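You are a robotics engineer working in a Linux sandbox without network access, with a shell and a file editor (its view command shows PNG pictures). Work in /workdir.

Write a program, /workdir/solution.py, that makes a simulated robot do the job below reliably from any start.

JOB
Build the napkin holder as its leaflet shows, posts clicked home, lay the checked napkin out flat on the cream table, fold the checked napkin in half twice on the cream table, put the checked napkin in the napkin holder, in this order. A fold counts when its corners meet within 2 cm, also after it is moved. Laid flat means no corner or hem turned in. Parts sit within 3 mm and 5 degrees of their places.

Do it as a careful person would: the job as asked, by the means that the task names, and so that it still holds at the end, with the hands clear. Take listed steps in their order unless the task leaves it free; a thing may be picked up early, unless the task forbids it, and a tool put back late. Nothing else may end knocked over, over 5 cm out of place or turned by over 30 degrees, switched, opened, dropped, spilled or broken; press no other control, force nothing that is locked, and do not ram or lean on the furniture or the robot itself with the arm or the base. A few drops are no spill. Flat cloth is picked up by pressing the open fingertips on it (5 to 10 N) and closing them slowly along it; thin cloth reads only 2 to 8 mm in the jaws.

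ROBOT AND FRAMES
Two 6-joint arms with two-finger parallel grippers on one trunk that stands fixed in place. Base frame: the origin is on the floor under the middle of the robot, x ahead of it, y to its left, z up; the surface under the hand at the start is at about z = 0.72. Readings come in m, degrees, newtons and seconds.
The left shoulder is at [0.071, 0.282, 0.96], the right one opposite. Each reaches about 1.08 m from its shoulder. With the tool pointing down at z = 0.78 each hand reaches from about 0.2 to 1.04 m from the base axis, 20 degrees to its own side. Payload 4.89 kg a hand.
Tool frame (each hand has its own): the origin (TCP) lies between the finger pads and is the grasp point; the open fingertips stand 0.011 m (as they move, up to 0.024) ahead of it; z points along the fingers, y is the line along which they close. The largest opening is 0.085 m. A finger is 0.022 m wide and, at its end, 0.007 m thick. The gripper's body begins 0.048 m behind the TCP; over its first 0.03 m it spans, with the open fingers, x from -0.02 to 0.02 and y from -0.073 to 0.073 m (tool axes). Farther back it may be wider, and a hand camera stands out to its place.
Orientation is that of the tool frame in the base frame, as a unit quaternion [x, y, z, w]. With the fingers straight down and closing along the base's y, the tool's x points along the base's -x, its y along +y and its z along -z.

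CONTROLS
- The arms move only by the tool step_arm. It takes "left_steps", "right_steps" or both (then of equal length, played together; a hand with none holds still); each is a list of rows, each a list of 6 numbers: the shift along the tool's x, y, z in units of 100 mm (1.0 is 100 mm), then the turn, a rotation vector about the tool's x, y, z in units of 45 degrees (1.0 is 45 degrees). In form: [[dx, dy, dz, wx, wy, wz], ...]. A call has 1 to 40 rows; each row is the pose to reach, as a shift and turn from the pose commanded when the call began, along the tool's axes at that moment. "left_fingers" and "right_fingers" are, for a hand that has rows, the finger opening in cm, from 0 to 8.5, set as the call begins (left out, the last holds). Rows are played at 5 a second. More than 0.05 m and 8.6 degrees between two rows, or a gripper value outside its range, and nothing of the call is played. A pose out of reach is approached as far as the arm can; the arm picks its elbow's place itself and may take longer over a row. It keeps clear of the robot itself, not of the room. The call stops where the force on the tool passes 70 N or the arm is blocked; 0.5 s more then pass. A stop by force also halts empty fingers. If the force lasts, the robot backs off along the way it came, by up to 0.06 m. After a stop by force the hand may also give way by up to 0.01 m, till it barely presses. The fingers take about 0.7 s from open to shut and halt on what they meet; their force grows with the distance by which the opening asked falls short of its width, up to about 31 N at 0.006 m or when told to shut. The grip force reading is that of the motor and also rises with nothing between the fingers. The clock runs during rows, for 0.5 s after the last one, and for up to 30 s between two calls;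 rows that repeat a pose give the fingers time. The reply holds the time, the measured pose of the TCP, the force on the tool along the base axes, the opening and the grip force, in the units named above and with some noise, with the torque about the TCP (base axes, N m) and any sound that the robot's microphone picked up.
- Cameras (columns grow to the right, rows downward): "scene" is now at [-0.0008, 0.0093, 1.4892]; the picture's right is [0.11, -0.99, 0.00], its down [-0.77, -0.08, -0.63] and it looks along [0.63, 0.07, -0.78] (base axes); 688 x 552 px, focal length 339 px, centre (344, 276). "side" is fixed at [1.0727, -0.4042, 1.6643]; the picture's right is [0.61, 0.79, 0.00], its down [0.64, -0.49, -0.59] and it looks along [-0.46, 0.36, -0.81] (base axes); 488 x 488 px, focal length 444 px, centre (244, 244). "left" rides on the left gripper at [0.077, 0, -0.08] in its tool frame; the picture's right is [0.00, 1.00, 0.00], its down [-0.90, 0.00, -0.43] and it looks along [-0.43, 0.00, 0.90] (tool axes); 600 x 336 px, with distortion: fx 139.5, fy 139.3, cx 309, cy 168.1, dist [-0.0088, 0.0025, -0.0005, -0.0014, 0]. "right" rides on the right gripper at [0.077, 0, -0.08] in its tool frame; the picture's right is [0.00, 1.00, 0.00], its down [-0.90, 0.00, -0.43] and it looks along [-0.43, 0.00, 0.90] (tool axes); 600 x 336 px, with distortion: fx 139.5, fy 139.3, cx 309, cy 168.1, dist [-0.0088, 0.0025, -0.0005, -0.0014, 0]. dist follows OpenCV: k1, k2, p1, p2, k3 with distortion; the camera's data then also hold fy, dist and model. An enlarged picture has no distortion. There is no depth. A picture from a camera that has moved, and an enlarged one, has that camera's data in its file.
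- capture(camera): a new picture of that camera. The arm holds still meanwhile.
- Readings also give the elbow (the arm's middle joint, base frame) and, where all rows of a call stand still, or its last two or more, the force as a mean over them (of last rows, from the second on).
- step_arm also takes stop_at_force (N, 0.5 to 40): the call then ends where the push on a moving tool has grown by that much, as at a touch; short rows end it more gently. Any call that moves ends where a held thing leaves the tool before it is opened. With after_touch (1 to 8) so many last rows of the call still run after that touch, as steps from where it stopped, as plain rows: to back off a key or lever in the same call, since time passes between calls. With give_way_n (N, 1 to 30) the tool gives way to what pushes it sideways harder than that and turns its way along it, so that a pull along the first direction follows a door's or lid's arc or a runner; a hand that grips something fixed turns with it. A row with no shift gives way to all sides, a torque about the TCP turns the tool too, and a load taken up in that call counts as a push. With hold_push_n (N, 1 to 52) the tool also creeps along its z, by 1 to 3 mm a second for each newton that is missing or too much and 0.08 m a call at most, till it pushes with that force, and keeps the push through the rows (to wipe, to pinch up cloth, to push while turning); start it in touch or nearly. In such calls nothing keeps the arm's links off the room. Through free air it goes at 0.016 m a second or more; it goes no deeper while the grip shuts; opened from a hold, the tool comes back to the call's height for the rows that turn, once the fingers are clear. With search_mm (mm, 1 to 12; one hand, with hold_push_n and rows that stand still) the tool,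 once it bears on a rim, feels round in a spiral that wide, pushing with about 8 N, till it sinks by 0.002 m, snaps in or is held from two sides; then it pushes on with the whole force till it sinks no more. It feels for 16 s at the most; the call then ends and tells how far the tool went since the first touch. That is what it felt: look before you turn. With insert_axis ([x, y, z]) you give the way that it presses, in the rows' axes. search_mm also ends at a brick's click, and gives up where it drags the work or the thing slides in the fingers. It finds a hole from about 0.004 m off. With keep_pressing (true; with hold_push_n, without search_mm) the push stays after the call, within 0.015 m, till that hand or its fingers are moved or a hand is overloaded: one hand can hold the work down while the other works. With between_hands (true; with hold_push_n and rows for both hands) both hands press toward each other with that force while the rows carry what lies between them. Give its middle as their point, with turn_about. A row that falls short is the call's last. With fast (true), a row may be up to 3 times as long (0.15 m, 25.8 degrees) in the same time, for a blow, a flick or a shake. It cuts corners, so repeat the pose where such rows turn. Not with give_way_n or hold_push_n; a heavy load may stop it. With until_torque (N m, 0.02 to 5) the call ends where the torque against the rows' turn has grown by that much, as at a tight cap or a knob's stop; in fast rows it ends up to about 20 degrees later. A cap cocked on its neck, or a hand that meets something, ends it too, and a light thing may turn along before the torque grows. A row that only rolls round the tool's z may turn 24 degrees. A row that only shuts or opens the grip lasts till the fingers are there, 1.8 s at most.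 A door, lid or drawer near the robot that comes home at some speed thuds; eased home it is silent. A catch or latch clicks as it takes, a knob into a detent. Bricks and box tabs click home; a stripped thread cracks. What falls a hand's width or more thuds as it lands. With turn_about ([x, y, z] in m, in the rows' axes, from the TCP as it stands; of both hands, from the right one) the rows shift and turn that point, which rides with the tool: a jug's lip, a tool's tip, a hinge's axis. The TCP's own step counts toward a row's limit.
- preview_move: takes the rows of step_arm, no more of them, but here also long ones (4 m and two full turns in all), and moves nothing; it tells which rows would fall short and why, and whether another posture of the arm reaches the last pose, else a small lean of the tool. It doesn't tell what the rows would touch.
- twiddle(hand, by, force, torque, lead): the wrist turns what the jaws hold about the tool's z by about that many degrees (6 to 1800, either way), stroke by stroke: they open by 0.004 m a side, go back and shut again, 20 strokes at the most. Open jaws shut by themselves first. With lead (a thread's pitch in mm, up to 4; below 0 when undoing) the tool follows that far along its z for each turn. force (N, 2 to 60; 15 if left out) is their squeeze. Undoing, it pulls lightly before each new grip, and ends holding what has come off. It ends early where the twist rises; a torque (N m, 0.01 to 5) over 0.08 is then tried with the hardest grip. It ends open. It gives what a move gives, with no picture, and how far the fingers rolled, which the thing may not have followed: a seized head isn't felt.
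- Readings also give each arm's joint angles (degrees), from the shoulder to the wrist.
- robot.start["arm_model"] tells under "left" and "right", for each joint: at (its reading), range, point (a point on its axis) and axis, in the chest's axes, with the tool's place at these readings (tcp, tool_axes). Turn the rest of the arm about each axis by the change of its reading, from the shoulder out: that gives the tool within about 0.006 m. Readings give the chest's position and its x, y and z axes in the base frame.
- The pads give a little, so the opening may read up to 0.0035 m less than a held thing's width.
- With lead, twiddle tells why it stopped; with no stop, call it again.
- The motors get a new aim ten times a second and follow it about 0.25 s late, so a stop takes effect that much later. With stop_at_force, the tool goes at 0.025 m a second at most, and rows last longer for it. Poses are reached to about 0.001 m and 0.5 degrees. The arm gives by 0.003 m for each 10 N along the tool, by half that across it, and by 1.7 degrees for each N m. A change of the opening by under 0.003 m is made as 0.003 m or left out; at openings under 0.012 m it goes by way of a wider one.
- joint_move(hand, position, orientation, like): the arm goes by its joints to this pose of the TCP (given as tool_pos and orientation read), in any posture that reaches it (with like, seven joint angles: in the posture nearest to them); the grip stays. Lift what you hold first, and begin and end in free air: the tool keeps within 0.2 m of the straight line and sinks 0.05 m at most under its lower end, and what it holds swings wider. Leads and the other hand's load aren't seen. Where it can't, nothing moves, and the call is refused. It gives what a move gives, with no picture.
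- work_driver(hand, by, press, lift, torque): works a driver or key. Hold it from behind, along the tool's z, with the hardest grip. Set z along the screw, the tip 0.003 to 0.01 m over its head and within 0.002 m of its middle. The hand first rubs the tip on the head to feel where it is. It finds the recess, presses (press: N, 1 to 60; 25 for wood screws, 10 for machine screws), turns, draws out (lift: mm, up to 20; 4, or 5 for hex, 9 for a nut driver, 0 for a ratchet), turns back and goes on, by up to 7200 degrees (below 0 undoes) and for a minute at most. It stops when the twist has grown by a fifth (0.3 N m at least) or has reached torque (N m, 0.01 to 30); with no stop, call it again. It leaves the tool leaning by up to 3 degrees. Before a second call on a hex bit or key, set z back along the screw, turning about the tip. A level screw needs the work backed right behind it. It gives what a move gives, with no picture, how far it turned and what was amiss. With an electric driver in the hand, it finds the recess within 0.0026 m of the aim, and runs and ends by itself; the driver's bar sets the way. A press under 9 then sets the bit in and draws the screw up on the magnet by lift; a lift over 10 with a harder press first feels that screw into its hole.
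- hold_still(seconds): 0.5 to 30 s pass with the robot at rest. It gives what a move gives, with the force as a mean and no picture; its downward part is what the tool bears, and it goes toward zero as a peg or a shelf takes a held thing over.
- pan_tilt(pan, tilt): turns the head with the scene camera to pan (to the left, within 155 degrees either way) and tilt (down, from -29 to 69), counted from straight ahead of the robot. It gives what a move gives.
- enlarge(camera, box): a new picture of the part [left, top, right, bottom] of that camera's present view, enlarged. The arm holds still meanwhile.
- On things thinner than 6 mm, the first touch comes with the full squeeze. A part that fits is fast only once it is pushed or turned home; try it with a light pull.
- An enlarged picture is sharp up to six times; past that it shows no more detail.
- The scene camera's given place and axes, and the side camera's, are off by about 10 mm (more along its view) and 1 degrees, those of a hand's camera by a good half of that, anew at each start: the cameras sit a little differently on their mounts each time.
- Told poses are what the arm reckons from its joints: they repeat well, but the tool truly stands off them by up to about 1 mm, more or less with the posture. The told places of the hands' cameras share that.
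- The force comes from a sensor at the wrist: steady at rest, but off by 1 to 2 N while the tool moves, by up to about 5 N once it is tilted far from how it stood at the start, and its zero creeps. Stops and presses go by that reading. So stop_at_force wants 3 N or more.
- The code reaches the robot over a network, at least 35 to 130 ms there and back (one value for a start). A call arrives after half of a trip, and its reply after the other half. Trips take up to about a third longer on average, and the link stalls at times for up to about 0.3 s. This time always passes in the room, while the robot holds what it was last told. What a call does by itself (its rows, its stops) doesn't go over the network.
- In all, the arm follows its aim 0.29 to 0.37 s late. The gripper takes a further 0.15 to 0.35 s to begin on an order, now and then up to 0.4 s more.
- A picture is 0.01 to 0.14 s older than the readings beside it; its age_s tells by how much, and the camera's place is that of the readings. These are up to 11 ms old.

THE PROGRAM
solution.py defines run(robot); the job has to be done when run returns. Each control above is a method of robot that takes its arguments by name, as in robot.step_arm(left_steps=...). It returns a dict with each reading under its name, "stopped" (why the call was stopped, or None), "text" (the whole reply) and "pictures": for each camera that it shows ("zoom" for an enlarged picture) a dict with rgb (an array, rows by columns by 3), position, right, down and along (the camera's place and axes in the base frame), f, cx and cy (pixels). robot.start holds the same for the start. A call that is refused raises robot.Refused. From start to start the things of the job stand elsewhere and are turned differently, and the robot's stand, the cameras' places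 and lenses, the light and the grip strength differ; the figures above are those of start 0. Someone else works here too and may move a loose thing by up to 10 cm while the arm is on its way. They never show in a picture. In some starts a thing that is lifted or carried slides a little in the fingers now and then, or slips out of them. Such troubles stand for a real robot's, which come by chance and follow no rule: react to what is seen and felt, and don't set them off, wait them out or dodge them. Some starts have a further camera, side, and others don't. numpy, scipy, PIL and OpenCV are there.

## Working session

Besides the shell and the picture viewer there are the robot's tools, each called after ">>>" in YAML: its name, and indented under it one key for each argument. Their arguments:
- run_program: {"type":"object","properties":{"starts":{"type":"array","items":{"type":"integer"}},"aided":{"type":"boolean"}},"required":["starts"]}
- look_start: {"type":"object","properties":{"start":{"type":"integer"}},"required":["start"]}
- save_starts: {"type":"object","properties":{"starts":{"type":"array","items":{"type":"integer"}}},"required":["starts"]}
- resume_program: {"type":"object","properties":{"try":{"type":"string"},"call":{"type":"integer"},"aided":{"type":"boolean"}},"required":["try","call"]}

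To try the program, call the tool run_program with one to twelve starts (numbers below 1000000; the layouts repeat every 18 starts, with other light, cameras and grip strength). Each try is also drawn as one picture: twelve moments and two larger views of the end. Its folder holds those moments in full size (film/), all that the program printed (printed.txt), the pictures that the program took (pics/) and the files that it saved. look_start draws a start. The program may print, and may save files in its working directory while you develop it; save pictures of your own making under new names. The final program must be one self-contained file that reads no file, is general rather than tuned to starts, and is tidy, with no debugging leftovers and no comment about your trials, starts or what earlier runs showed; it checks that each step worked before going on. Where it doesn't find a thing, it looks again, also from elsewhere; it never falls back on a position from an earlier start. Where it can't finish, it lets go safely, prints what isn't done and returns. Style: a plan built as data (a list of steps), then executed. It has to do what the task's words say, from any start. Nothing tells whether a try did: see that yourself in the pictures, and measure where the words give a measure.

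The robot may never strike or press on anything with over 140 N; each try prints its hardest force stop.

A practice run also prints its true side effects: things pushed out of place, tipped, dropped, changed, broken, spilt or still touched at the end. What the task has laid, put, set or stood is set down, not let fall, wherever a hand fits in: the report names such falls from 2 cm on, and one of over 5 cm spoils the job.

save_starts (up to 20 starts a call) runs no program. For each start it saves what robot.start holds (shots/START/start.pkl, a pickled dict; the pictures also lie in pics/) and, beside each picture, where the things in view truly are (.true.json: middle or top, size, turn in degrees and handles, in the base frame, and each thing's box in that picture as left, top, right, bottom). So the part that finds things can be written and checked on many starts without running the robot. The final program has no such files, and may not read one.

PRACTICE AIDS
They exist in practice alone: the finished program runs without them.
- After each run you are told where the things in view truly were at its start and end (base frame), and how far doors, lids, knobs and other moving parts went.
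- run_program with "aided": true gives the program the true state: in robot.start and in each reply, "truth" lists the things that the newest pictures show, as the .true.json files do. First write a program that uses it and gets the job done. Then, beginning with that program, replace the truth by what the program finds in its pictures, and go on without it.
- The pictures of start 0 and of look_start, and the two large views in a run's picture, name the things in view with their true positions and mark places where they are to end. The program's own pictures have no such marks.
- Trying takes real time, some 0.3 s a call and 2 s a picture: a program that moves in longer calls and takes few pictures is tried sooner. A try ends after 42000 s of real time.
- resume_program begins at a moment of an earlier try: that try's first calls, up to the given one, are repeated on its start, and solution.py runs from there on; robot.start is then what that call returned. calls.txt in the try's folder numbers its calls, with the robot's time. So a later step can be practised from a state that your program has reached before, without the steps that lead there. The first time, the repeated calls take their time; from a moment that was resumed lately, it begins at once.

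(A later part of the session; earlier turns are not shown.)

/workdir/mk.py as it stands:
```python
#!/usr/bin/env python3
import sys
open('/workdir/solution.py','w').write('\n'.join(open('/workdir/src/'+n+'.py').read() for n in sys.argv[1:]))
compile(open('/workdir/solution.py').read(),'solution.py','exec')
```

View /workdir/tmp/out.png

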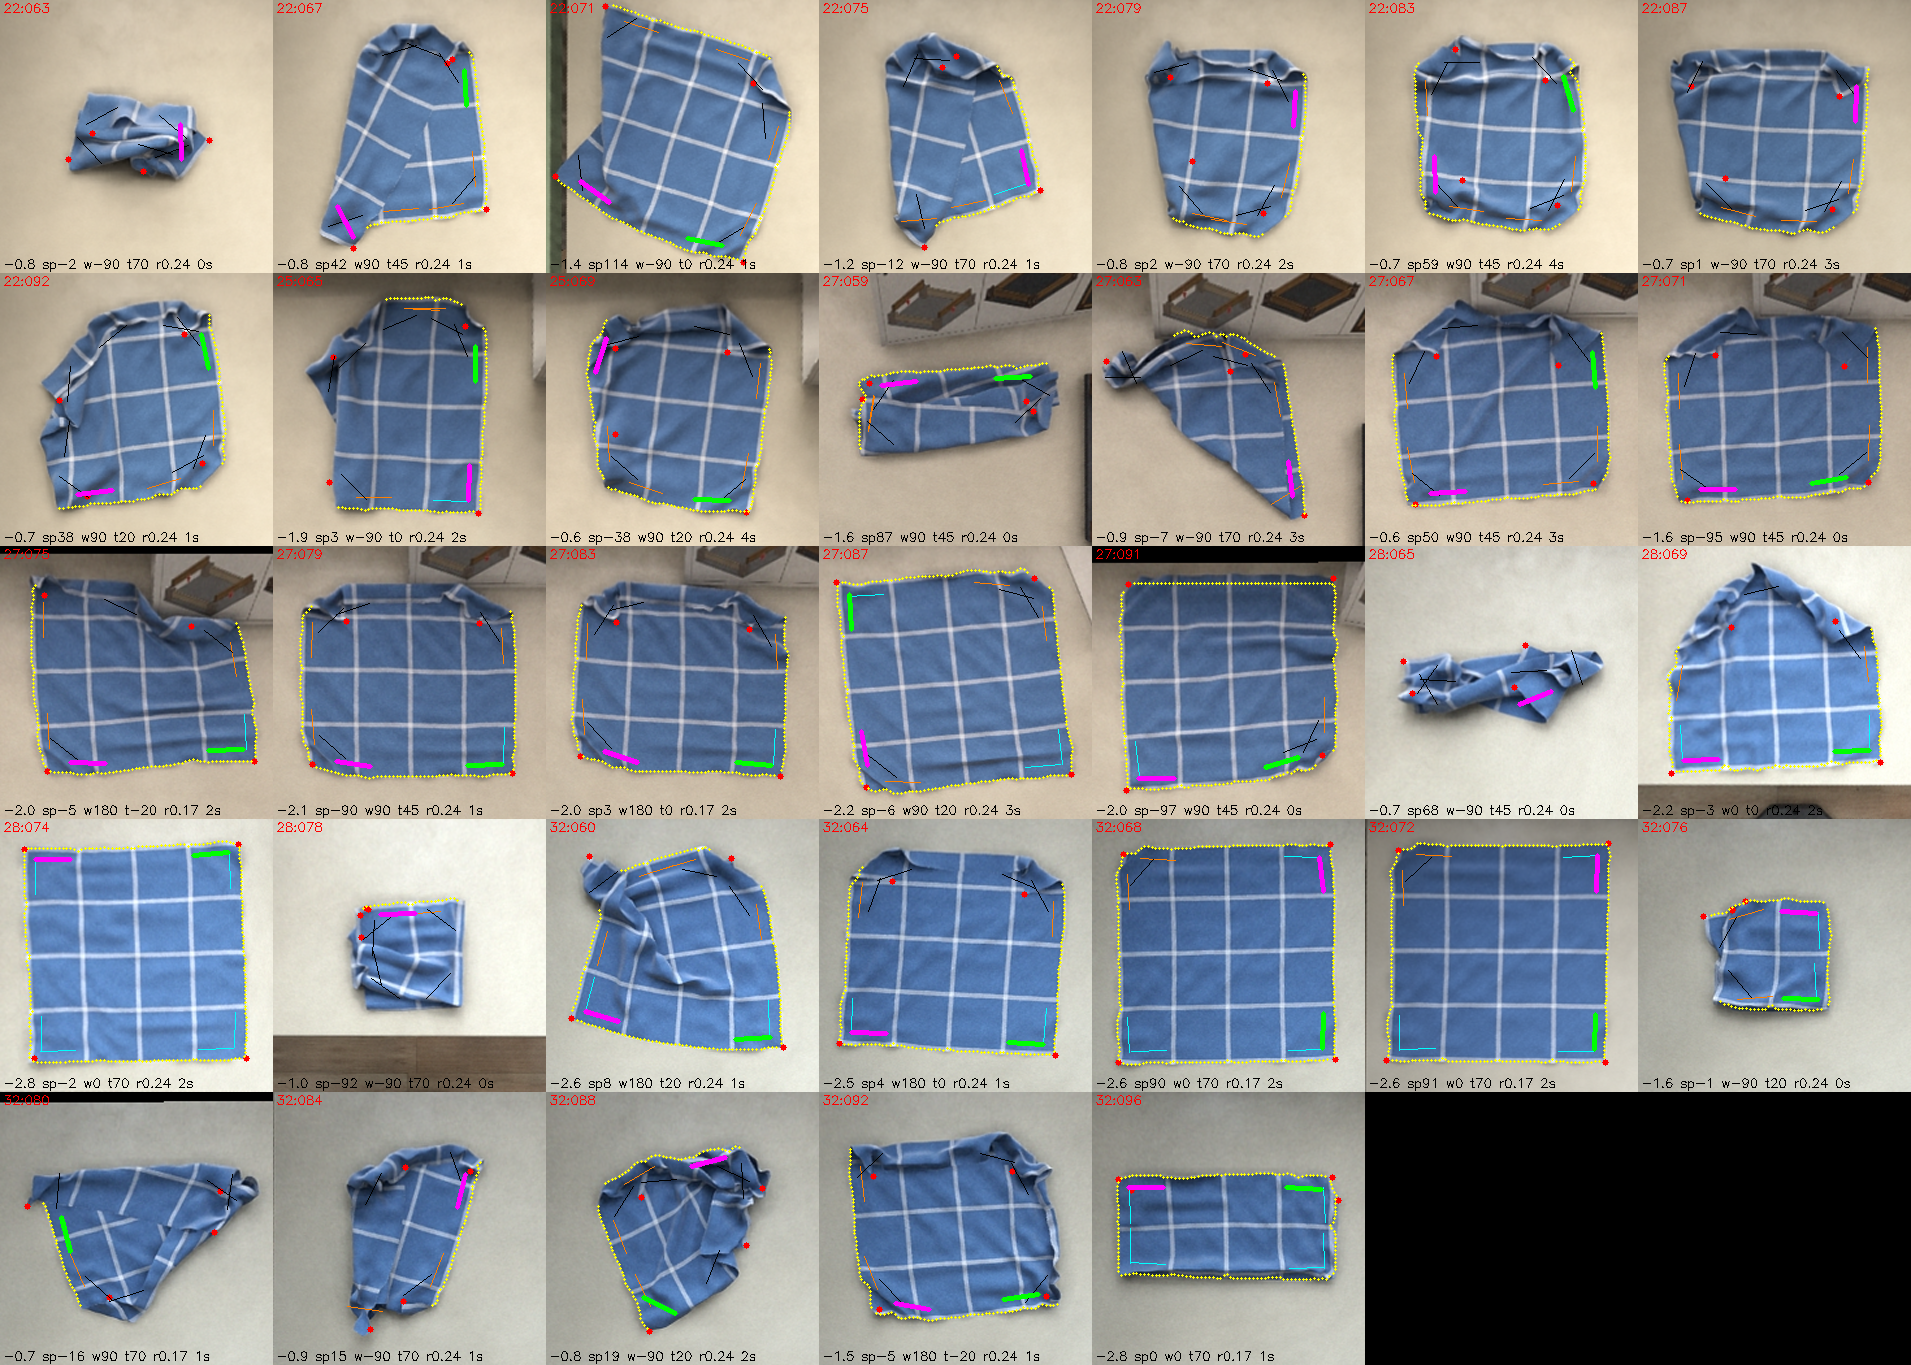

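```bash
cd /workdir && ls && ls src && wc -l src/*.py && cat mkdev.sh && cat src/hands.py
```

```text
cl.py
ds.py
last.sh
lg.py
lib.py
mk.py
mkdev.sh
mock.py
mont.py
pics
runs
shots
show.sh
solution.py
src
start0
t1.py
t2.py
t3.py
t4.py
t5.py
t6.py
t7.py
t8.py
t9.py
tmp
bench.py
build.py
cl0.py
cl1.py
cloth.py
core.py
d1.py
dev.py
dev0.py
e1.py
e10.py
e11.py
e12.py
e13.py
e14.py
e15.py
e16.py
e17.py
e18.py
e19.py
e2.py
e20.py
e21.py
e22.py
e23.py
e24.py
e25.py
e26.py
e27.py
e28.py
e3.py
e4.py
e5.py
e6.py
e7.py
e8.py
e9.py
eye.py
face.py
find.py
fit.py
flat.py
fold.py
hands.py
m1.py
m2.py
main.py
outline.py
page.py
room.py
rs.py
   263 src/bench.py
   402 src/build.py
    74 src/cl0.py
    52 src/cl1.py
   542 src/cloth.py
   230 src/core.py
    50 src/d1.py
    93 src/dev.py
    82 src/dev0.py
    21 src/e1.py
    24 src/e10.py
    18 src/e11.py
    19 src/e12.py
    40 src/e13.py
    37 src/e14.py
    27 src/e15.py
    42 src/e16.py
    38 src/e17.py
    42 src/e18.py
    31 src/e19.py
    16 src/e2.py
    48 src/e20.py
    16 src/e21.py
    79 src/e22.py
     5 src/e23.py
    59 src/e24.py
    98 src/e25.py
   102 src/e26.py
    12 src/e27.py
    80 src/e28.py
    26 src/e3.py
    17 src/e4.py
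    19 src/e5.py
    14 src/e6.py
    36 src/e7.py
    35 src/e8.py
    17 src/e9.py
    72 src/eye.py
    92 src/face.py
   158 src/find.py
   154 src/fit.py
   217 src/flat.py
   256 src/fold.py
   250 src/hands.py
    14 src/m1.py
    14 src/m2.py
    63 src/main.py
   165 src/outline.py
    75 src/page.py
    74 src/room.py
    34 src/rs.py
  4444 total
./mk.py core eye fit find outline bench build cloth dev main


# ---------------------------------------------------------------- hands on cloth

AHEAD, LEFT = vec(1, 0, 0), vec(0, 1, 0)
SIDES = {"left": 1, "right": -1}
PUSH = 6


def look_down(bench, middle, distance, half=None):
    """A picture from as straight above the place as either hand's camera can get."""
    options, blocks = [], bench.blocks()
    for hand, yaw, lean in itertools.product(HANDS, (0, 90, -90, 170, -170), range(0, 60, 10)):
        root = bench.rig.arms[hand].root
        axes = turn(direction(heading(middle - root) - 90), lean) @ facing(yaw)
        tool = bench.eyes[hand].aim(middle, distance, axes, 0.07)
        if bench.room(hand, tool, 0.085, blocks) > 0.02:
            options.append((lean + abs(yaw) / 40 + 3 * norm(middle - root), hand, tool))
    if not options:
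        raise Trouble("no camera gets over that place")
    _, hand, tool = min(options, key=lambda option: option[0])
    bench.take_over(hand)
    bench.travel(hand, tool, fingers=0.085)
    return bench.eyes[hand].look(None if half is None else area(middle, half, 0))


def on_holder(bench, points, margin):
    return np.abs(apply(np.linalg.inv(bench.holder), points)[..., :2]).max(-1) < SLAB.half[0] + margin


def see_napkin(bench):
    """The napkin's outline on the table; where it is not all in view, the camera follows it or searches."""
    places = [bench.spot + LEFT * y for y in (0, 0.3, -0.3, -0.6)]
    middle, distance = bench.napkin if bench.napkin is not None else places[1], 0.46

    def allowed(points):
        hidden = (points[..., 0] > bench.back + 0.01) & (points[..., 1] < bench.back_end - 0.03)
        return (inside(bench.table, points) > -0.02) & ~on_holder(bench, points, 0.005) & ~hidden

    for _ in range(6):
        view = look_down(bench, middle, distance, 0.55 * distance)
        napkin, whole = trace(view, middle, allowed)
        dbg_cloth(bench, view, napkin, whole)
        if whole and norm(napkin.middle - middle) < 0.12:
            bench.napkin = at_height(napkin.middle, TABLE)
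            return napkin
        if napkin is None and not places:
            break
        middle = places.pop(0) if napkin is None else at_height(napkin.middle, TABLE)
        distance = min(distance + 0.04, 0.56)
    raise Trouble("the napkin does not show on the table")


def touching(point, axes, opening=0.0):
    """The tool pose whose fingertips stand over the point, with their lowest edge at its height."""
    drop = 0.011 * abs(axes[2, 0]) + (opening / 2 + 0.007) * abs(axes[2, 1])
    return pose(point + UP * drop - axes[:, 2] * tip_reach(opening), axes)


def leaning(way, degrees):
    """The turn that swings the fingertips back against that way."""
    return turn(direction(heading(way) + 90), degrees)


def fingertips(bench, hand):
    return apply(bench.rig.tool(hand), UP * tip_reach(bench.rig.opening(hand)))


def reaching(bench, hand, point, axes, opening=0.0, most=60):
    """Like touching, with the tool swung out of these axes as little as the arm needs, by `most` degrees at most."""
    arm, tools = bench.rig.arms[hand], []
    pivot = direction(heading(point - arm.root) - 90)
    for swing in (swing for swing in (0, 10, -10, 20, -20, 30, 40, 50, 60) if swing <= most):
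        tools.append(touching(point, turn(pivot, swing) @ axes, opening))
        if arm.margin(tools[-1]) > 10:
            return tools[-1]
    return max(tools, key=arm.margin)


def contacts(bench, hand, point, across, opening):
    """The poses, cheapest first with their cost, that put both fingertips on the table about the point, to close
    along `across`."""
    found, arm, blocks = [], bench.rig.arms[hand], bench.blocks()[1:]
    for side, tilt in itertools.product((90, -90), (0, 8, -8, 15, -15, 28, -28, 40, -40)):
        axes = facing(heading(across) + side, tilt)
        tool = touching(at_height(point - axes[:, 0] * 0.011 * np.sign(tilt), TABLE), axes, opening)
        if all(bench.room(hand, shifted(tool, shift), 0.06, blocks) > 0 for shift in (across * 0.03, -across * 0.03, UP * 0.1)):
            found.append((abs(tilt) / 20 + (arm.yaw(tool) / 250) ** 2 + max(0, 12 - arm.margin(tool)) / 8, tool))
    return sorted(found, key=lambda contact: contact[0])


def apart(bench, tools):
    """The least distance between the two hands and arms in these poses."""
    balls, own = [], hand_balls(0.06)
    for hand, tool in tools.items():
        joints = bench.rig.arms[hand].solve(tool)[1]
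        links = np.linspace(joints[:-1], joints[1:], 5).reshape(-1, 3)
        balls.append(np.r_[np.c_[apply(tool, own[:, :3]), own[:, 3]], np.c_[links, np.full(len(links), 0.062)]])
    first, second = balls[0][:, None], balls[1]
    return (np.linalg.norm((first - second)[..., :3], axis=2) - (first + second)[..., 3]).min()


def passes(bench, start, stops, blocks):
    """Can the hands go on from the start through the stops, each a pose by hand, without winding a wrist round?"""
    arms = bench.rig.arms
    for stop in stops:
        for hand, tool in stop.items():
            if arms[hand].margin(tool) < 6 or abs(arms[hand].yaw(tool) - arms[hand].yaw(start[hand])) > 100:
                return False
            if bench.room(hand, tool, 0.02, blocks[1:] if apply(tool, UP * TIP)[2] < TABLE + 0.02 else blocks) < 0.001:
                return False
        if len(stop) == 2 and apart(bench, stop) < 0.004:
            return False
        start = stop
    return True


def both_contacts(bench, options, drags, count=4):
    """The cheapest pairs of the two hands' contacts, as (cost, tools), in which they stay apart while they shut."""
    found = {}
    for left, right in sorted(itertools.product(*(contact[:8] for contact in options)), key=lambda pair: pair[0][0] + pair[1][0]):
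        tools = dict(zip(HANDS, (left[1], right[1])))
        sides = tuple(tool[:3, 1] @ contact[0][1][:3, 1] > 0 for tool, contact in zip(tools.values(), options))
        if sides not in found and all(apart(bench, {hand: shifted(tools[hand], drag * share) for hand, drag in zip(HANDS, drags)}) > 0.012
                                      for share in (1, 0)):
            found[sides] = left[0] + right[0], tools
    return list(found.values())[:count]


def held_line(tools):
    """The middle, on the table, between the shut fingertips, and the way from there to those of the first hand."""
    tips = [at_height(apply(tool, UP * TIP), TABLE) for tool in tools.values()]
    return (tips[0] + tips[-1]) / 2, (tips[0] - tips[-1]) / 2


def swung(bench, tools, place, spin, way, lean, spread=0.0):
    """The hands moved as one to that place: turned about the vertical by `spin`, leaned, and each by `spread` farther
    from the other."""
    half = held_line(tools)[1]
    half = turn(UP, spin) @ (half + unit(half) * spread)
    return {hand: reaching(bench, hand, place + half * SIDES[hand], leaning(way, lean) @ turn(UP, spin) @ tool[:3, :3], most=20)
            for hand, tool in tools.items()}


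def hover(bench, tools, opening):
    """Bring one hand or both to 0.1 m over these poses."""
    rig = bench.rig
    if len(tools) == 1:
        bench.take_over(*tools)
    else:
        across = unit(at_height((tools["left"] - tools["right"])[:3, 3], 0))
        for hand in sorted(HANDS, key=lambda hand: abs(rig.place(hand)[1])):
            waiting = apply(tools[hand], UP * TIP) + across * 0.08 * SIDES[hand] + UP * 0.14
            bench.travel(hand, reaching(bench, hand, waiting, tools[hand][:3, :3]), fingers=opening)
    for hand, tool in tools.items():
        bench.travel(hand, shifted(tool, UP * 0.1), fingers=opening)


def check_unmoved(bench, hand, napkin):
    """Make sure, from close by, that the napkin still lies as it was seen."""
    view, rim = bench.eyes[hand].look(napkin.rim), napkin.rim[::5]
    rim = rim[np.linalg.norm(rim - fingertips(bench, hand), axis=1) < 0.22]
    inward = np.array([unit(napkin.middle - point) for point in rim])
    within, beyond = blueness(view, rim + inward * 0.018), blueness(view, rim - inward * 0.022)
    wrong = np.sum(within < 0.1) + np.sum(beyond > 0.35)
    note('unmoved', wrong, np.isfinite(within).sum())
    if wrong > 0.25 * np.isfinite(within).sum() + 2:
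        raise Trouble("the napkin is no longer where it was")


def press_on(bench, tools, push):
    """Lower the fingertips from above these poses till they press on the cloth."""
    rig = bench.rig
    rig.follow({hand: [shifted(tool, UP * 0.025)] for hand, tool in tools.items()}, speed=0.12)
    rig.follow({hand: [shifted(tool, UP * 0.002)] for hand, tool in tools.items()}, speed=0.025, stop_at_force=6)
    rig.stay(list(tools), 4, hold_push_n=push)


def holding(bench, hand):
    return 0.0007 < bench.rig.opening(hand) < 0.018


def pinch(bench, tools, drags, push=PUSH):
    """Pinch the cloth up; while it shuts, each hand moves by its drag."""
    rig = bench.rig
    press_on(bench, tools, push)
    longest = max(norm(drag) for drag in drags.values())
    rig.follow({hand: [shifted(rig.tool(hand), drags[hand])] for hand in tools}, speed=max(longest / 4, 0.001),
               rest=1 if longest else 4, fingers=0.008, hold_push_n=push)
    rig.stay(list(tools), 3, fingers=0)
    note('pinch', [(rig.opening(hand), rig.state[hand + '_gripper_force']) for hand in tools])
    if not all(holding(bench, hand) for hand in tools):
        raise Trouble("the fingers did not catch the cloth")


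def release(bench, hands, opening, *shifts):
    """Open the fingers and draw them off the cloth."""
    rig = bench.rig
    rig.stay(hands, 4, fingers=opening)
    rig.follow({hand: [shifted(rig.tool(hand), shift) for shift in shifts] for hand in hands}, speed=0.1)


def glide(bench, stops, speed, **options):
    """Move through the stops, each a tool pose by hand, and make sure that the hands arrive."""
    reply = bench.rig.follow({hand: [stop[hand] for stop in stops] for hand in stops[0]}, speed=speed, **options)
    if reply["stopped"] or any(norm(bench.rig.place(hand) - tool[:3, 3]) > 0.01 for hand, tool in stops[-1].items()):
        raise Trouble(f"the hands did not get there: {reply['stopped']}")


def carry(bench, stops, speed):
    """Move the cloth through the stops."""
    glide(bench, stops, speed)
    if not all(holding(bench, hand) for hand in stops[0]):
        raise Trouble("the cloth has slipped from the fingers")


def present(bench, hands):
    return {hand: bench.rig.tool(hand) for hand in hands}


def draw_taut(bench, most):
    """Move the hands apart, each by `most` at most, till the cloth pulls; tells how far each is to stay out."""
    before = held_line(present(bench, HANDS))[1]
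    bench.rig.follow({hand: [shifted(bench.rig.tool(hand), unit(before) * side * most)] for hand, side in SIDES.items()},
                     speed=0.025, stop_at_force=3)
    after = held_line(present(bench, HANDS))[1]
    note('span', round(2 * norm(before), 3), round(2 * norm(after), 3))
    return max(0.0, norm(after) - norm(before) - 0.003)


def free_hands(bench):
    """Lay whatever cloth the hands still hold on the free spot, let go and draw the hands back."""
    rig = bench.rig
    hands = [hand for hand in HANDS if holding(bench, hand)]
    if hands and max(fingertips(bench, hand)[2] for hand in hands) < TABLE + 0.07:
        rig.stay(hands, 4, fingers=0.025)
        hands = []
    if hands:
        tools = present(bench, hands)
        middle, half = held_line(tools)
        height = max(fingertips(bench, hand)[2] for hand in hands) - TABLE + 0.05
        for place in (middle + UP * height, bench.spot + UP * height, bench.spot + UP * 0.03):
            rig.follow({hand: [reaching(bench, hand, place + half * SIDES[hand], facing(rig.arms[hand].yaw(tool)))]
                        for hand, tool in tools.items()}, speed=0.15)
        release(bench, hands, 0.06, UP * 0.12)
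        bench.napkin, bench.trail = bench.spot, None
    for hand in sorted(HANDS, key=lambda hand: rig.place(hand)[0]):
        if rig.place(hand)[2] < TABLE + 0.15:
            rig.nudge(hand, UP * 0.04 - rig.tool(hand)[:3, 2] * 0.04, speed=0.1)
        bench.park(hand)
```

```bash
cd /workdir && cat src/flat.py && cat src/room.py
```

```text
# ---------------------------------------------------------------- laying the napkin out flat

BITE = 0.055
Hold = collections.namedtuple("Hold", "point across out merit drag")
Grasp = collections.namedtuple("Grasp", "merit holds on_hem")
Round = collections.namedtuple("Round", "cost grasp tools drags spin way tilt centre run")


def holds_on(bench, napkin):
    """Where to pinch the napkin: at both ends of each hem that shows, gathering along it, or else at a tip."""
    found, corners = [], [mark.place for mark in napkin.marks if mark.corner and napkin.depth(mark.place)[0] > -0.012]
    for hem in napkin.hems + [hem[::-1] for hem in napkin.hems]:
        at_corner = any(norm(corner - hem[0]) < 0.022 for corner in corners)
        k = 19 if at_corner else 28
        if len(hem) > k + 14:
            across = unit(hem[k - 13] - hem[k + 13])
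            out = min((np.cross(across, UP), np.cross(UP, across)), key=lambda way: napkin.depth(hem[k] + way * 0.01)[0])
            point = hem[k] - out * (0.014 + BLUR)
            point = napkin.edge(point, across) - across * (0.015 + BITE / 2) if at_corner else point
            found.append(Hold(point, across, out, 1.0 if at_corner else 0.6, -across * BITE / 2))
    for tip, out, sharpness in napkin.tips():
        if all(norm(tip - corner) > 0.03 for corner in corners):
            trailing = 0 if bench.trail is None else ramp((tip - napkin.middle) @ bench.trail, 0, 0.15)
            found.append(Hold(tip - out * 0.04, np.cross(UP, out), out, 0.1 + 0.2 * sharpness + 0.25 * trailing, np.zeros(3)))
    return [hold for hold in found if inside(bench.table, hold.point + np.outer((-0.035, 0.035), hold.across)).min() > 0.014
            and all(norm(hold.point - spoilt) > 0.02 for spoilt in bench.spoilt)]


def grasps_on(bench, napkin, stale):
    """The ways to take the napkin with one hand or two, best first. The ends of one hem are the best of all, as the
    napkin hangs open from them; when the last rounds have gained nothing, one hand is to shake it loose."""
    holds = holds_on(bench, napkin)
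    found = [Grasp(hold.merit + 0.75 - napkin.share + 2 * stale, {hand: hold}, False) for hold in holds for hand in HANDS]
    for left, right in itertools.permutations(holds, 2):
        chord = left.point - right.point
        on_hem = left.drag @ chord < -0.02 * norm(chord) and right.drag @ chord > 0.02 * norm(chord) and left.out @ right.out > 0.4
        if norm(chord) > 0.13 and chord[1] > -0.35 * norm(chord):
            merit = left.merit + right.merit + 1.5 * min(norm(chord), 0.3) + (0.6 if on_hem else -napkin.share)
            found.append(Grasp(merit, {"left": left, "right": right}, on_hem))
    return sorted(found, key=lambda grasp: -grasp.merit)


def course(bench, plan, tools, spread=0.0):
    """The stops that hang the napkin up and those that draw it onto the table; the hands tilt with the cloth."""
    size = 1.0 if len(tools) == 2 else 1.25
    start, hang = held_line(tools)[0], plan.centre - plan.way * plan.run * size
    lifting = (swung(bench, tools, start + along * (hang - start) + UP * z * size, plan.spin * turned,
                     turn(UP, plan.spin * (turned - 1)) @ plan.way, -plan.tilt * tilted)
               for along, z, turned, tilted in ((0.03, 0.07, 0, 0.25), (0.15, 0.2, 0.15, 0.55), (0.4, 0.33, 0.45, 0.8),
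                                                (0.7, 0.39, 0.75, 1), (1, 0.39, 1, 1)))
    laying = (swung(bench, tools, hang + plan.way * along * (plan.run + 0.15) * size + UP * z * size, plan.spin, plan.way,
                    -plan.tilt * tilted, spread)
              for along, z, tilted in ((0, 0.335, 1), (0.22, 0.28, 1), (0.5, 0.19, 0.85), (0.75, 0.11, 0.6), (0.94, 0.04, 0.2), (1, 0.01, 0)))
    return lifting, laying


def landings(bench, size):
    """Where and which way a napkin of that size could be drawn onto the table, as (cost, way, centre, run)."""
    blocks = bench.blocks()[1:]
    for angle, x, y, run in itertools.product(range(0, 360, 30), (0, -0.04, 0.04), (0, 0.07, 0.14), (0.24, 0.17)):
        way, centre = direction(angle), bench.spot + vec(x, y, 0)
        length, width = (SIDE, SIDE) if size == 1 else (SIDE * size, SIDE / 2)
        foot = rim_of(centre - way * run * size, way, 0, width)
        if (clearance(bench, rim_of(centre, way, length, width), blocks) > 0.005
                and room_around(np.c_[foot + UP * 0.01, np.full(len(foot), 0.015)], blocks) > 0):
            yield 1.2 * norm(centre - bench.spot) + 0.15 * (run < 0.2) + abs(wrap(angle, 90)) / 300, way, centre, run


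def rounds_for(bench, grasp, reach, places, turn_over):
    """All the rounds that begin with that grasp, feasible or not."""
    holds = list(grasp.holds.values())
    last = grasp.on_hem and min(hold.merit for hold in holds) == 1
    if len(holds) == 1:
        starts = [(cost, {hand: tool}, 1) for hand in grasp.holds for cost, tool in reach(hand, holds[0])[:4]]
        fronts = [(0, holds[0].out)]
    else:
        starts = next(filter(None, ([(cost + 2 * (1 - share), tools, share) for cost, tools in both_contacts(
            bench, [reach(*pair) for pair in grasp.holds.items()], [hold.drag * share for hold in holds])] for share in (1, 0.3))), [])
        front = unit(np.cross(holds[0].point - holds[1].point, UP))
        front *= np.sign(front @ (holds[0].out + holds[1].out)) or 1
        fronts = [(0, front), (-0.7 if turn_over and last else 0.7 * grasp.on_hem, -front)]
    for (cost, tools, share), (more, front), (effort, way, centre, run) in itertools.product(starts, fronts, places[len(holds)]):
        spin = wrap(heading(way) - heading(front))
        # What trails is taken next, and is laid out best if it does not face the robot.
        effort += 0 if last else 0.3 * max(0, way[0]) if len(holds) == 2 else 0.3 * abs(way[0])
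        for tilt in (70, 45, 20, 0, -20) if more == 0 else (0, 20):
            bend = (70 - tilt) / 70 * (0.45 if last else 0.2) * (more == 0)
            if abs(spin) < (115 if len(holds) == 2 else 180):
                yield Round(0.1 * cost + more + effort + bend + abs(spin) / 700 - grasp.merit, grasp, tools,
                            {hand: hold.drag * share for hand, hold in grasp.holds.items()}, spin, way, tilt, centre, run)


def best_round(bench, napkin, stale, turn_over):
    """The cheapest round that the arms can do."""
    blocks, known, best = bench.blocks(), {}, None
    places = {1: list(landings(bench, 1.25)), 2: list(landings(bench, 1))}

    def reach(hand, hold):
        if (hand, id(hold)) not in known:
            known[hand, id(hold)] = contacts(bench, hand, hold.point, hold.across, BITE)
        return known[hand, id(hold)]

    for grasp in grasps_on(bench, napkin, stale):
        limit = np.inf if best is None else best.cost
        if -grasp.merit - 0.7 * turn_over > limit:
            break
        plans = (plan for plan in rounds_for(bench, grasp, reach, places, turn_over) if plan.cost < limit)
        for plan in sorted(plans, key=lambda plan: plan.cost):
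            tools = {hand: shifted(tool, plan.drags[hand]) for hand, tool in plan.tools.items()}
            if passes(bench, tools, itertools.chain(*course(bench, plan, tools, 0.015)), blocks):
                best = plan
                break
    if best is None:
        raise Trouble("no hand reaches the napkin")
    return best


def iron_out(bench, hands):
    """Open the pinches on the table, so that the outer fingers smooth the gathered cloth outward."""
    rig, tools, wide = bench.rig, present(bench, hands), 0.075
    out = unit(held_line(tools)[1])
    rig.stay(hands, 5, hold_push_n=PUSH)
    shifts = {hand: at_height(tool[:3, 1], 0) * (tool[:3, 1] @ out) * SIDES[hand] * (wide / 2 + 0.003) for hand, tool in tools.items()}
    rig.follow({hand: [shifted(rig.tool(hand), shift)] for hand, shift in shifts.items()},
               speed=max(0.005, max(map(norm, shifts.values())) / 2), rest=2, fingers=wide, hold_push_n=PUSH)
    rig.follow({hand: [shifted(rig.tool(hand), UP * z) for z in (0.015, 0.12)] for hand in hands}, speed=0.12)


def spread_out(bench, napkin, plan):
    """One round: pinch the napkin up, let it hang, taut if from two hands, and draw it onto the table."""
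    hands = list(plan.tools)
    dbg_plan('round', plan.tools)
    note('plan', round(plan.cost, 2), [round(h.merit, 2) for h in plan.grasp.holds.values()], 'hem' * plan.grasp.on_hem, 'spin', round(plan.spin), 'way', round(heading(plan.way)), 'tilt', plan.tilt, 'run', plan.run, plan.centre[:2])
    hover(bench, plan.tools, BITE)
    check_unmoved(bench, hands[0], napkin)
    picky = len(bench.spoilt) < 2
    try:
        pinch(bench, plan.tools, plan.drags)
        if picky and any(plan.grasp.holds[hand].merit > 0.55 and bench.rig.opening(hand) > 0.0027 for hand in hands):
            raise Trouble("the fingers caught more than one layer")
    except Trouble:
        bench.spoilt += [hold.point for hand, hold in plan.grasp.holds.items() if not 0.0007 < bench.rig.opening(hand) <= 0.0027]
        iron_out(bench, hands)
        raise
    bench.spoilt, tools = [], present(bench, hands)
    carry(bench, list(course(bench, plan, tools)[0]), 0.18)
    spread = 0.0
    if len(hands) == 2:
        most = next((most for most in (0.1, 0.07, 0.04) if norm(held_line(tools)[1]) + most < 0.21
                     and passes(bench, present(bench, hands), course(bench, plan, tools, most)[1], bench.blocks())), 0.015)
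        spread = draw_taut(bench, most)
    bench.napkin, bench.trail = plan.centre, -plan.way
    carry(bench, list(course(bench, plan, tools, spread)[1]), 0.15)
    dbg_hands(bench, 'laid', hands)
    iron_out(bench, hands)


def sweep(bench, gap, point, out):
    """Smooth the cloth out to the point: one fingertip holds it down while the other strokes outward."""
    rig, narrow, wide = bench.rig, 0.014, 0.084
    for back in np.linspace(np.clip(2 * gap + 0.012, 0.068, 0.13), 0.068, 1 + (gap > 0.035)):
        start = point - out * (back - narrow / 2)
        options = [(cost + 2 * (rig.place(hand)[2] > TABLE + 0.2), hand, tool) for hand in HANDS
                   for cost, tool in contacts(bench, hand, start + out * 0.02, out, narrow)[:1]]
        if not options or inside(bench.table, start) < 0.025:
            return
        _, hand, tool = min(options, key=lambda option: option[0])
        tool = shifted(tool, -out * 0.02)
        dbg_plan('sweep', {hand: tool})
        bench.take_over(hand)
        bench.travel(hand, shifted(tool, UP * 0.06), fingers=narrow)
        press_on(bench, {hand: tool}, PUSH)
        rig.nudge(hand, out * (wide - narrow) / 2, speed=0.015, fingers=wide, hold_push_n=PUSH)
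        rig.nudge(hand, UP * 0.06, speed=0.12)


def smooth(bench, napkin):
    """Sweep out small parts that are turned in, for as long as that helps."""
    for _ in range(3):
        gaps, chosen = sorted(napkin.gaps(), key=lambda gap: -gap[0]), []
        for gap in gaps:
            if gap[0] > 0.008 and all(norm(gap[1] - other[1]) > 0.1 for other in chosen):
                chosen.append(gap)
        if napkin.share < 0.88 or not 0 < len(chosen) < 5 or gaps[0][0] > 0.06:
            break
        for gap in sorted(chosen, key=lambda gap: gap[1][1] < napkin.middle[1]):
            sweep(bench, *gap)
        before, napkin = sum(max(0, gap[0]) for gap in gaps), see_napkin(bench)
        if sum(max(0, gap[0]) for gap in napkin.gaps()) > 0.7 * before:
            break
    return napkin


def lay_flat(bench):
    """Spread and smooth the napkin, round by round, till its whole square shows within reach."""
    bench.folds, bench.spoilt, shares, tries = 0, [], [], 0
    napkin = see_napkin(bench)
    for _ in range(16):
        dbg_cap()
        if napkin.flat and inside(bench.table, napkin.rim).min() > 0 and first_fold(bench, napkin) is not None:
            bench.seen = napkin
            return
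        stale = len(shares) > 3 and max(shares[-3:]) < min(0.7, shares[-4] + 0.05)
        try:
            plan = best_round(bench, napkin, stale, tries % 3 == 2)
            spread_out(bench, napkin, plan)
        except Trouble as trouble:
            note('TROUBLE', trouble)
            free_hands(bench)
            napkin = see_napkin(bench)
            continue
        napkin = smooth(bench, see_napkin(bench))
        shares = [napkin.share] if stale else shares + [napkin.share]
        tries += napkin.share > 0.88
    raise Trouble("the napkin does not come flat")


# ---------------------------------------------------------------- a place for the napkin

def bare_cells(view, plan):
    """Where the view shows smooth table or the napkin."""
    maps = colour_maps(view)
    grain = np.hypot(*np.gradient(cv2.GaussianBlur(view.logs[..., 1], (0, 0), 0.8)))
    napkin = ndimage.binary_opening(plan.draw(view, maps["napkin"]) > 0.5, iterations=2)
    smooth = plan.draw(view, maps["table"] * ramp(grain, 0.05, 0.025)) > 0.5
    return ndimage.binary_opening(smooth | ndimage.binary_dilation(napkin, iterations=10), np.ones((13, 13)))


def survey(bench):
    """Find how far the things behind the holder reach; tells how far the holder can slide to the right."""
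    holder = bench.holder[:3, 3]
    plan = Plan(holder, 0.9, 0.005)
    places = plan.grid()
    free = on_holder(bench, places, 0.035)
    for y in (-0.35, 0, 0.4):
        view = look_down(bench, at_height(holder + LEFT * y, TABLE), 0.5)
        free |= bare_cells(view, plan)
        dbg(view, 'map')
    taken = ~ndimage.binary_closing(free, iterations=3) & (inside(bench.table, places) > 0.04)
    taken = places[ndimage.binary_opening(taken, np.ones((5, 5)))] - holder
    behind = taken[(taken[:, 0] > 0.12) & (taken[:, 0] < 0.26) & (np.abs(taken[:, 1]) < 0.45)] + holder
    if len(behind):
        bench.back, bench.back_end = max(bench.back, behind[:, 0].min()), behind[:, 1].max() + 0.02
    beside = taken[(np.abs(taken[:, 0]) < 0.1) & (taken[:, 1] < 0)]
    return min(0.45, -beside[:, 1].max(initial=-1) - SLAB.half[0] - 0.02)


def clearance(bench, points, blocks):
    """How far the points on the table stay from its edge and from the blocks."""
    balls = np.c_[points[:, :2], np.full(len(points), TABLE + 0.01), np.zeros(len(points))]
    return min(inside(bench.table, points).min(), room_around(balls, blocks))


def rim_of(middle, along, length, width):
    """Points round a rectangle whose length lies along that way."""
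    spots = np.array([(a, b) for a in (-0.5, 0, 0.5) for b in (-0.5, 0, 0.5)])
    return middle + spots @ (along * length, np.cross(UP, along) * width)


def strain(bench, spot):
    """How awkward it is for the arms to work on a napkin that is spread out about the spot."""
    total = 0.0
    for hand, side in SIDES.items():
        near, far = (norm(at_height(spot + vec(x, side * SIDE / 2, 0) - bench.rig.arms[hand].root, 0))
                     for x in (-SIDE / 2, SIDE / 2))
        total += (max(0, far - 0.8) / 0.1) ** 2 + (max(0, 0.45 - near) / 0.07) ** 2
    return total + (max(0, 0.57 - spot[0]) / 0.06) ** 2 + (max(0, abs(spot[1]) - 0.05) / 0.12) ** 2


def make_room(bench):
    """Choose a free spot for the napkin that both hands reach, and slide the holder to the right of it."""
    bench.heap = None
    check_holder(bench)
    run, holder, blocks = survey(bench), bench.holder[:3, 3], bench.fixtures()[1:]

    def cost(spot):
        shift = max(0, holder[1] - spot[1] + 0.43)
        spare = clearance(bench, rim_of(spot, AHEAD, SIDE, SIDE + 0.08), blocks)
        if spare < 0.01 or shift > run + 0.07:
            return np.inf
        return strain(bench, spot) + shift + 20 * max(0, shift - run) + 40 * max(0, 0.035 - spare)

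    bench.spot = min(Plan(holder, 0.6, 0.015).grid().reshape(-1, 3), key=cost)
    if cost(bench.spot) == np.inf:
        raise Trouble("there is no room on the table for the napkin")
    shift = min(run, holder[1] - bench.spot[1] + 0.43)
    note('room', bench.spot, 'run', run, 'shift', shift, 'back', bench.back, bench.back_end, 'holder', holder)
    if shift > 0.025:
        pull_holder(bench, RIGHT_SLAT, -LEFT * shift - AHEAD * min(0.03, shift / 4))
```

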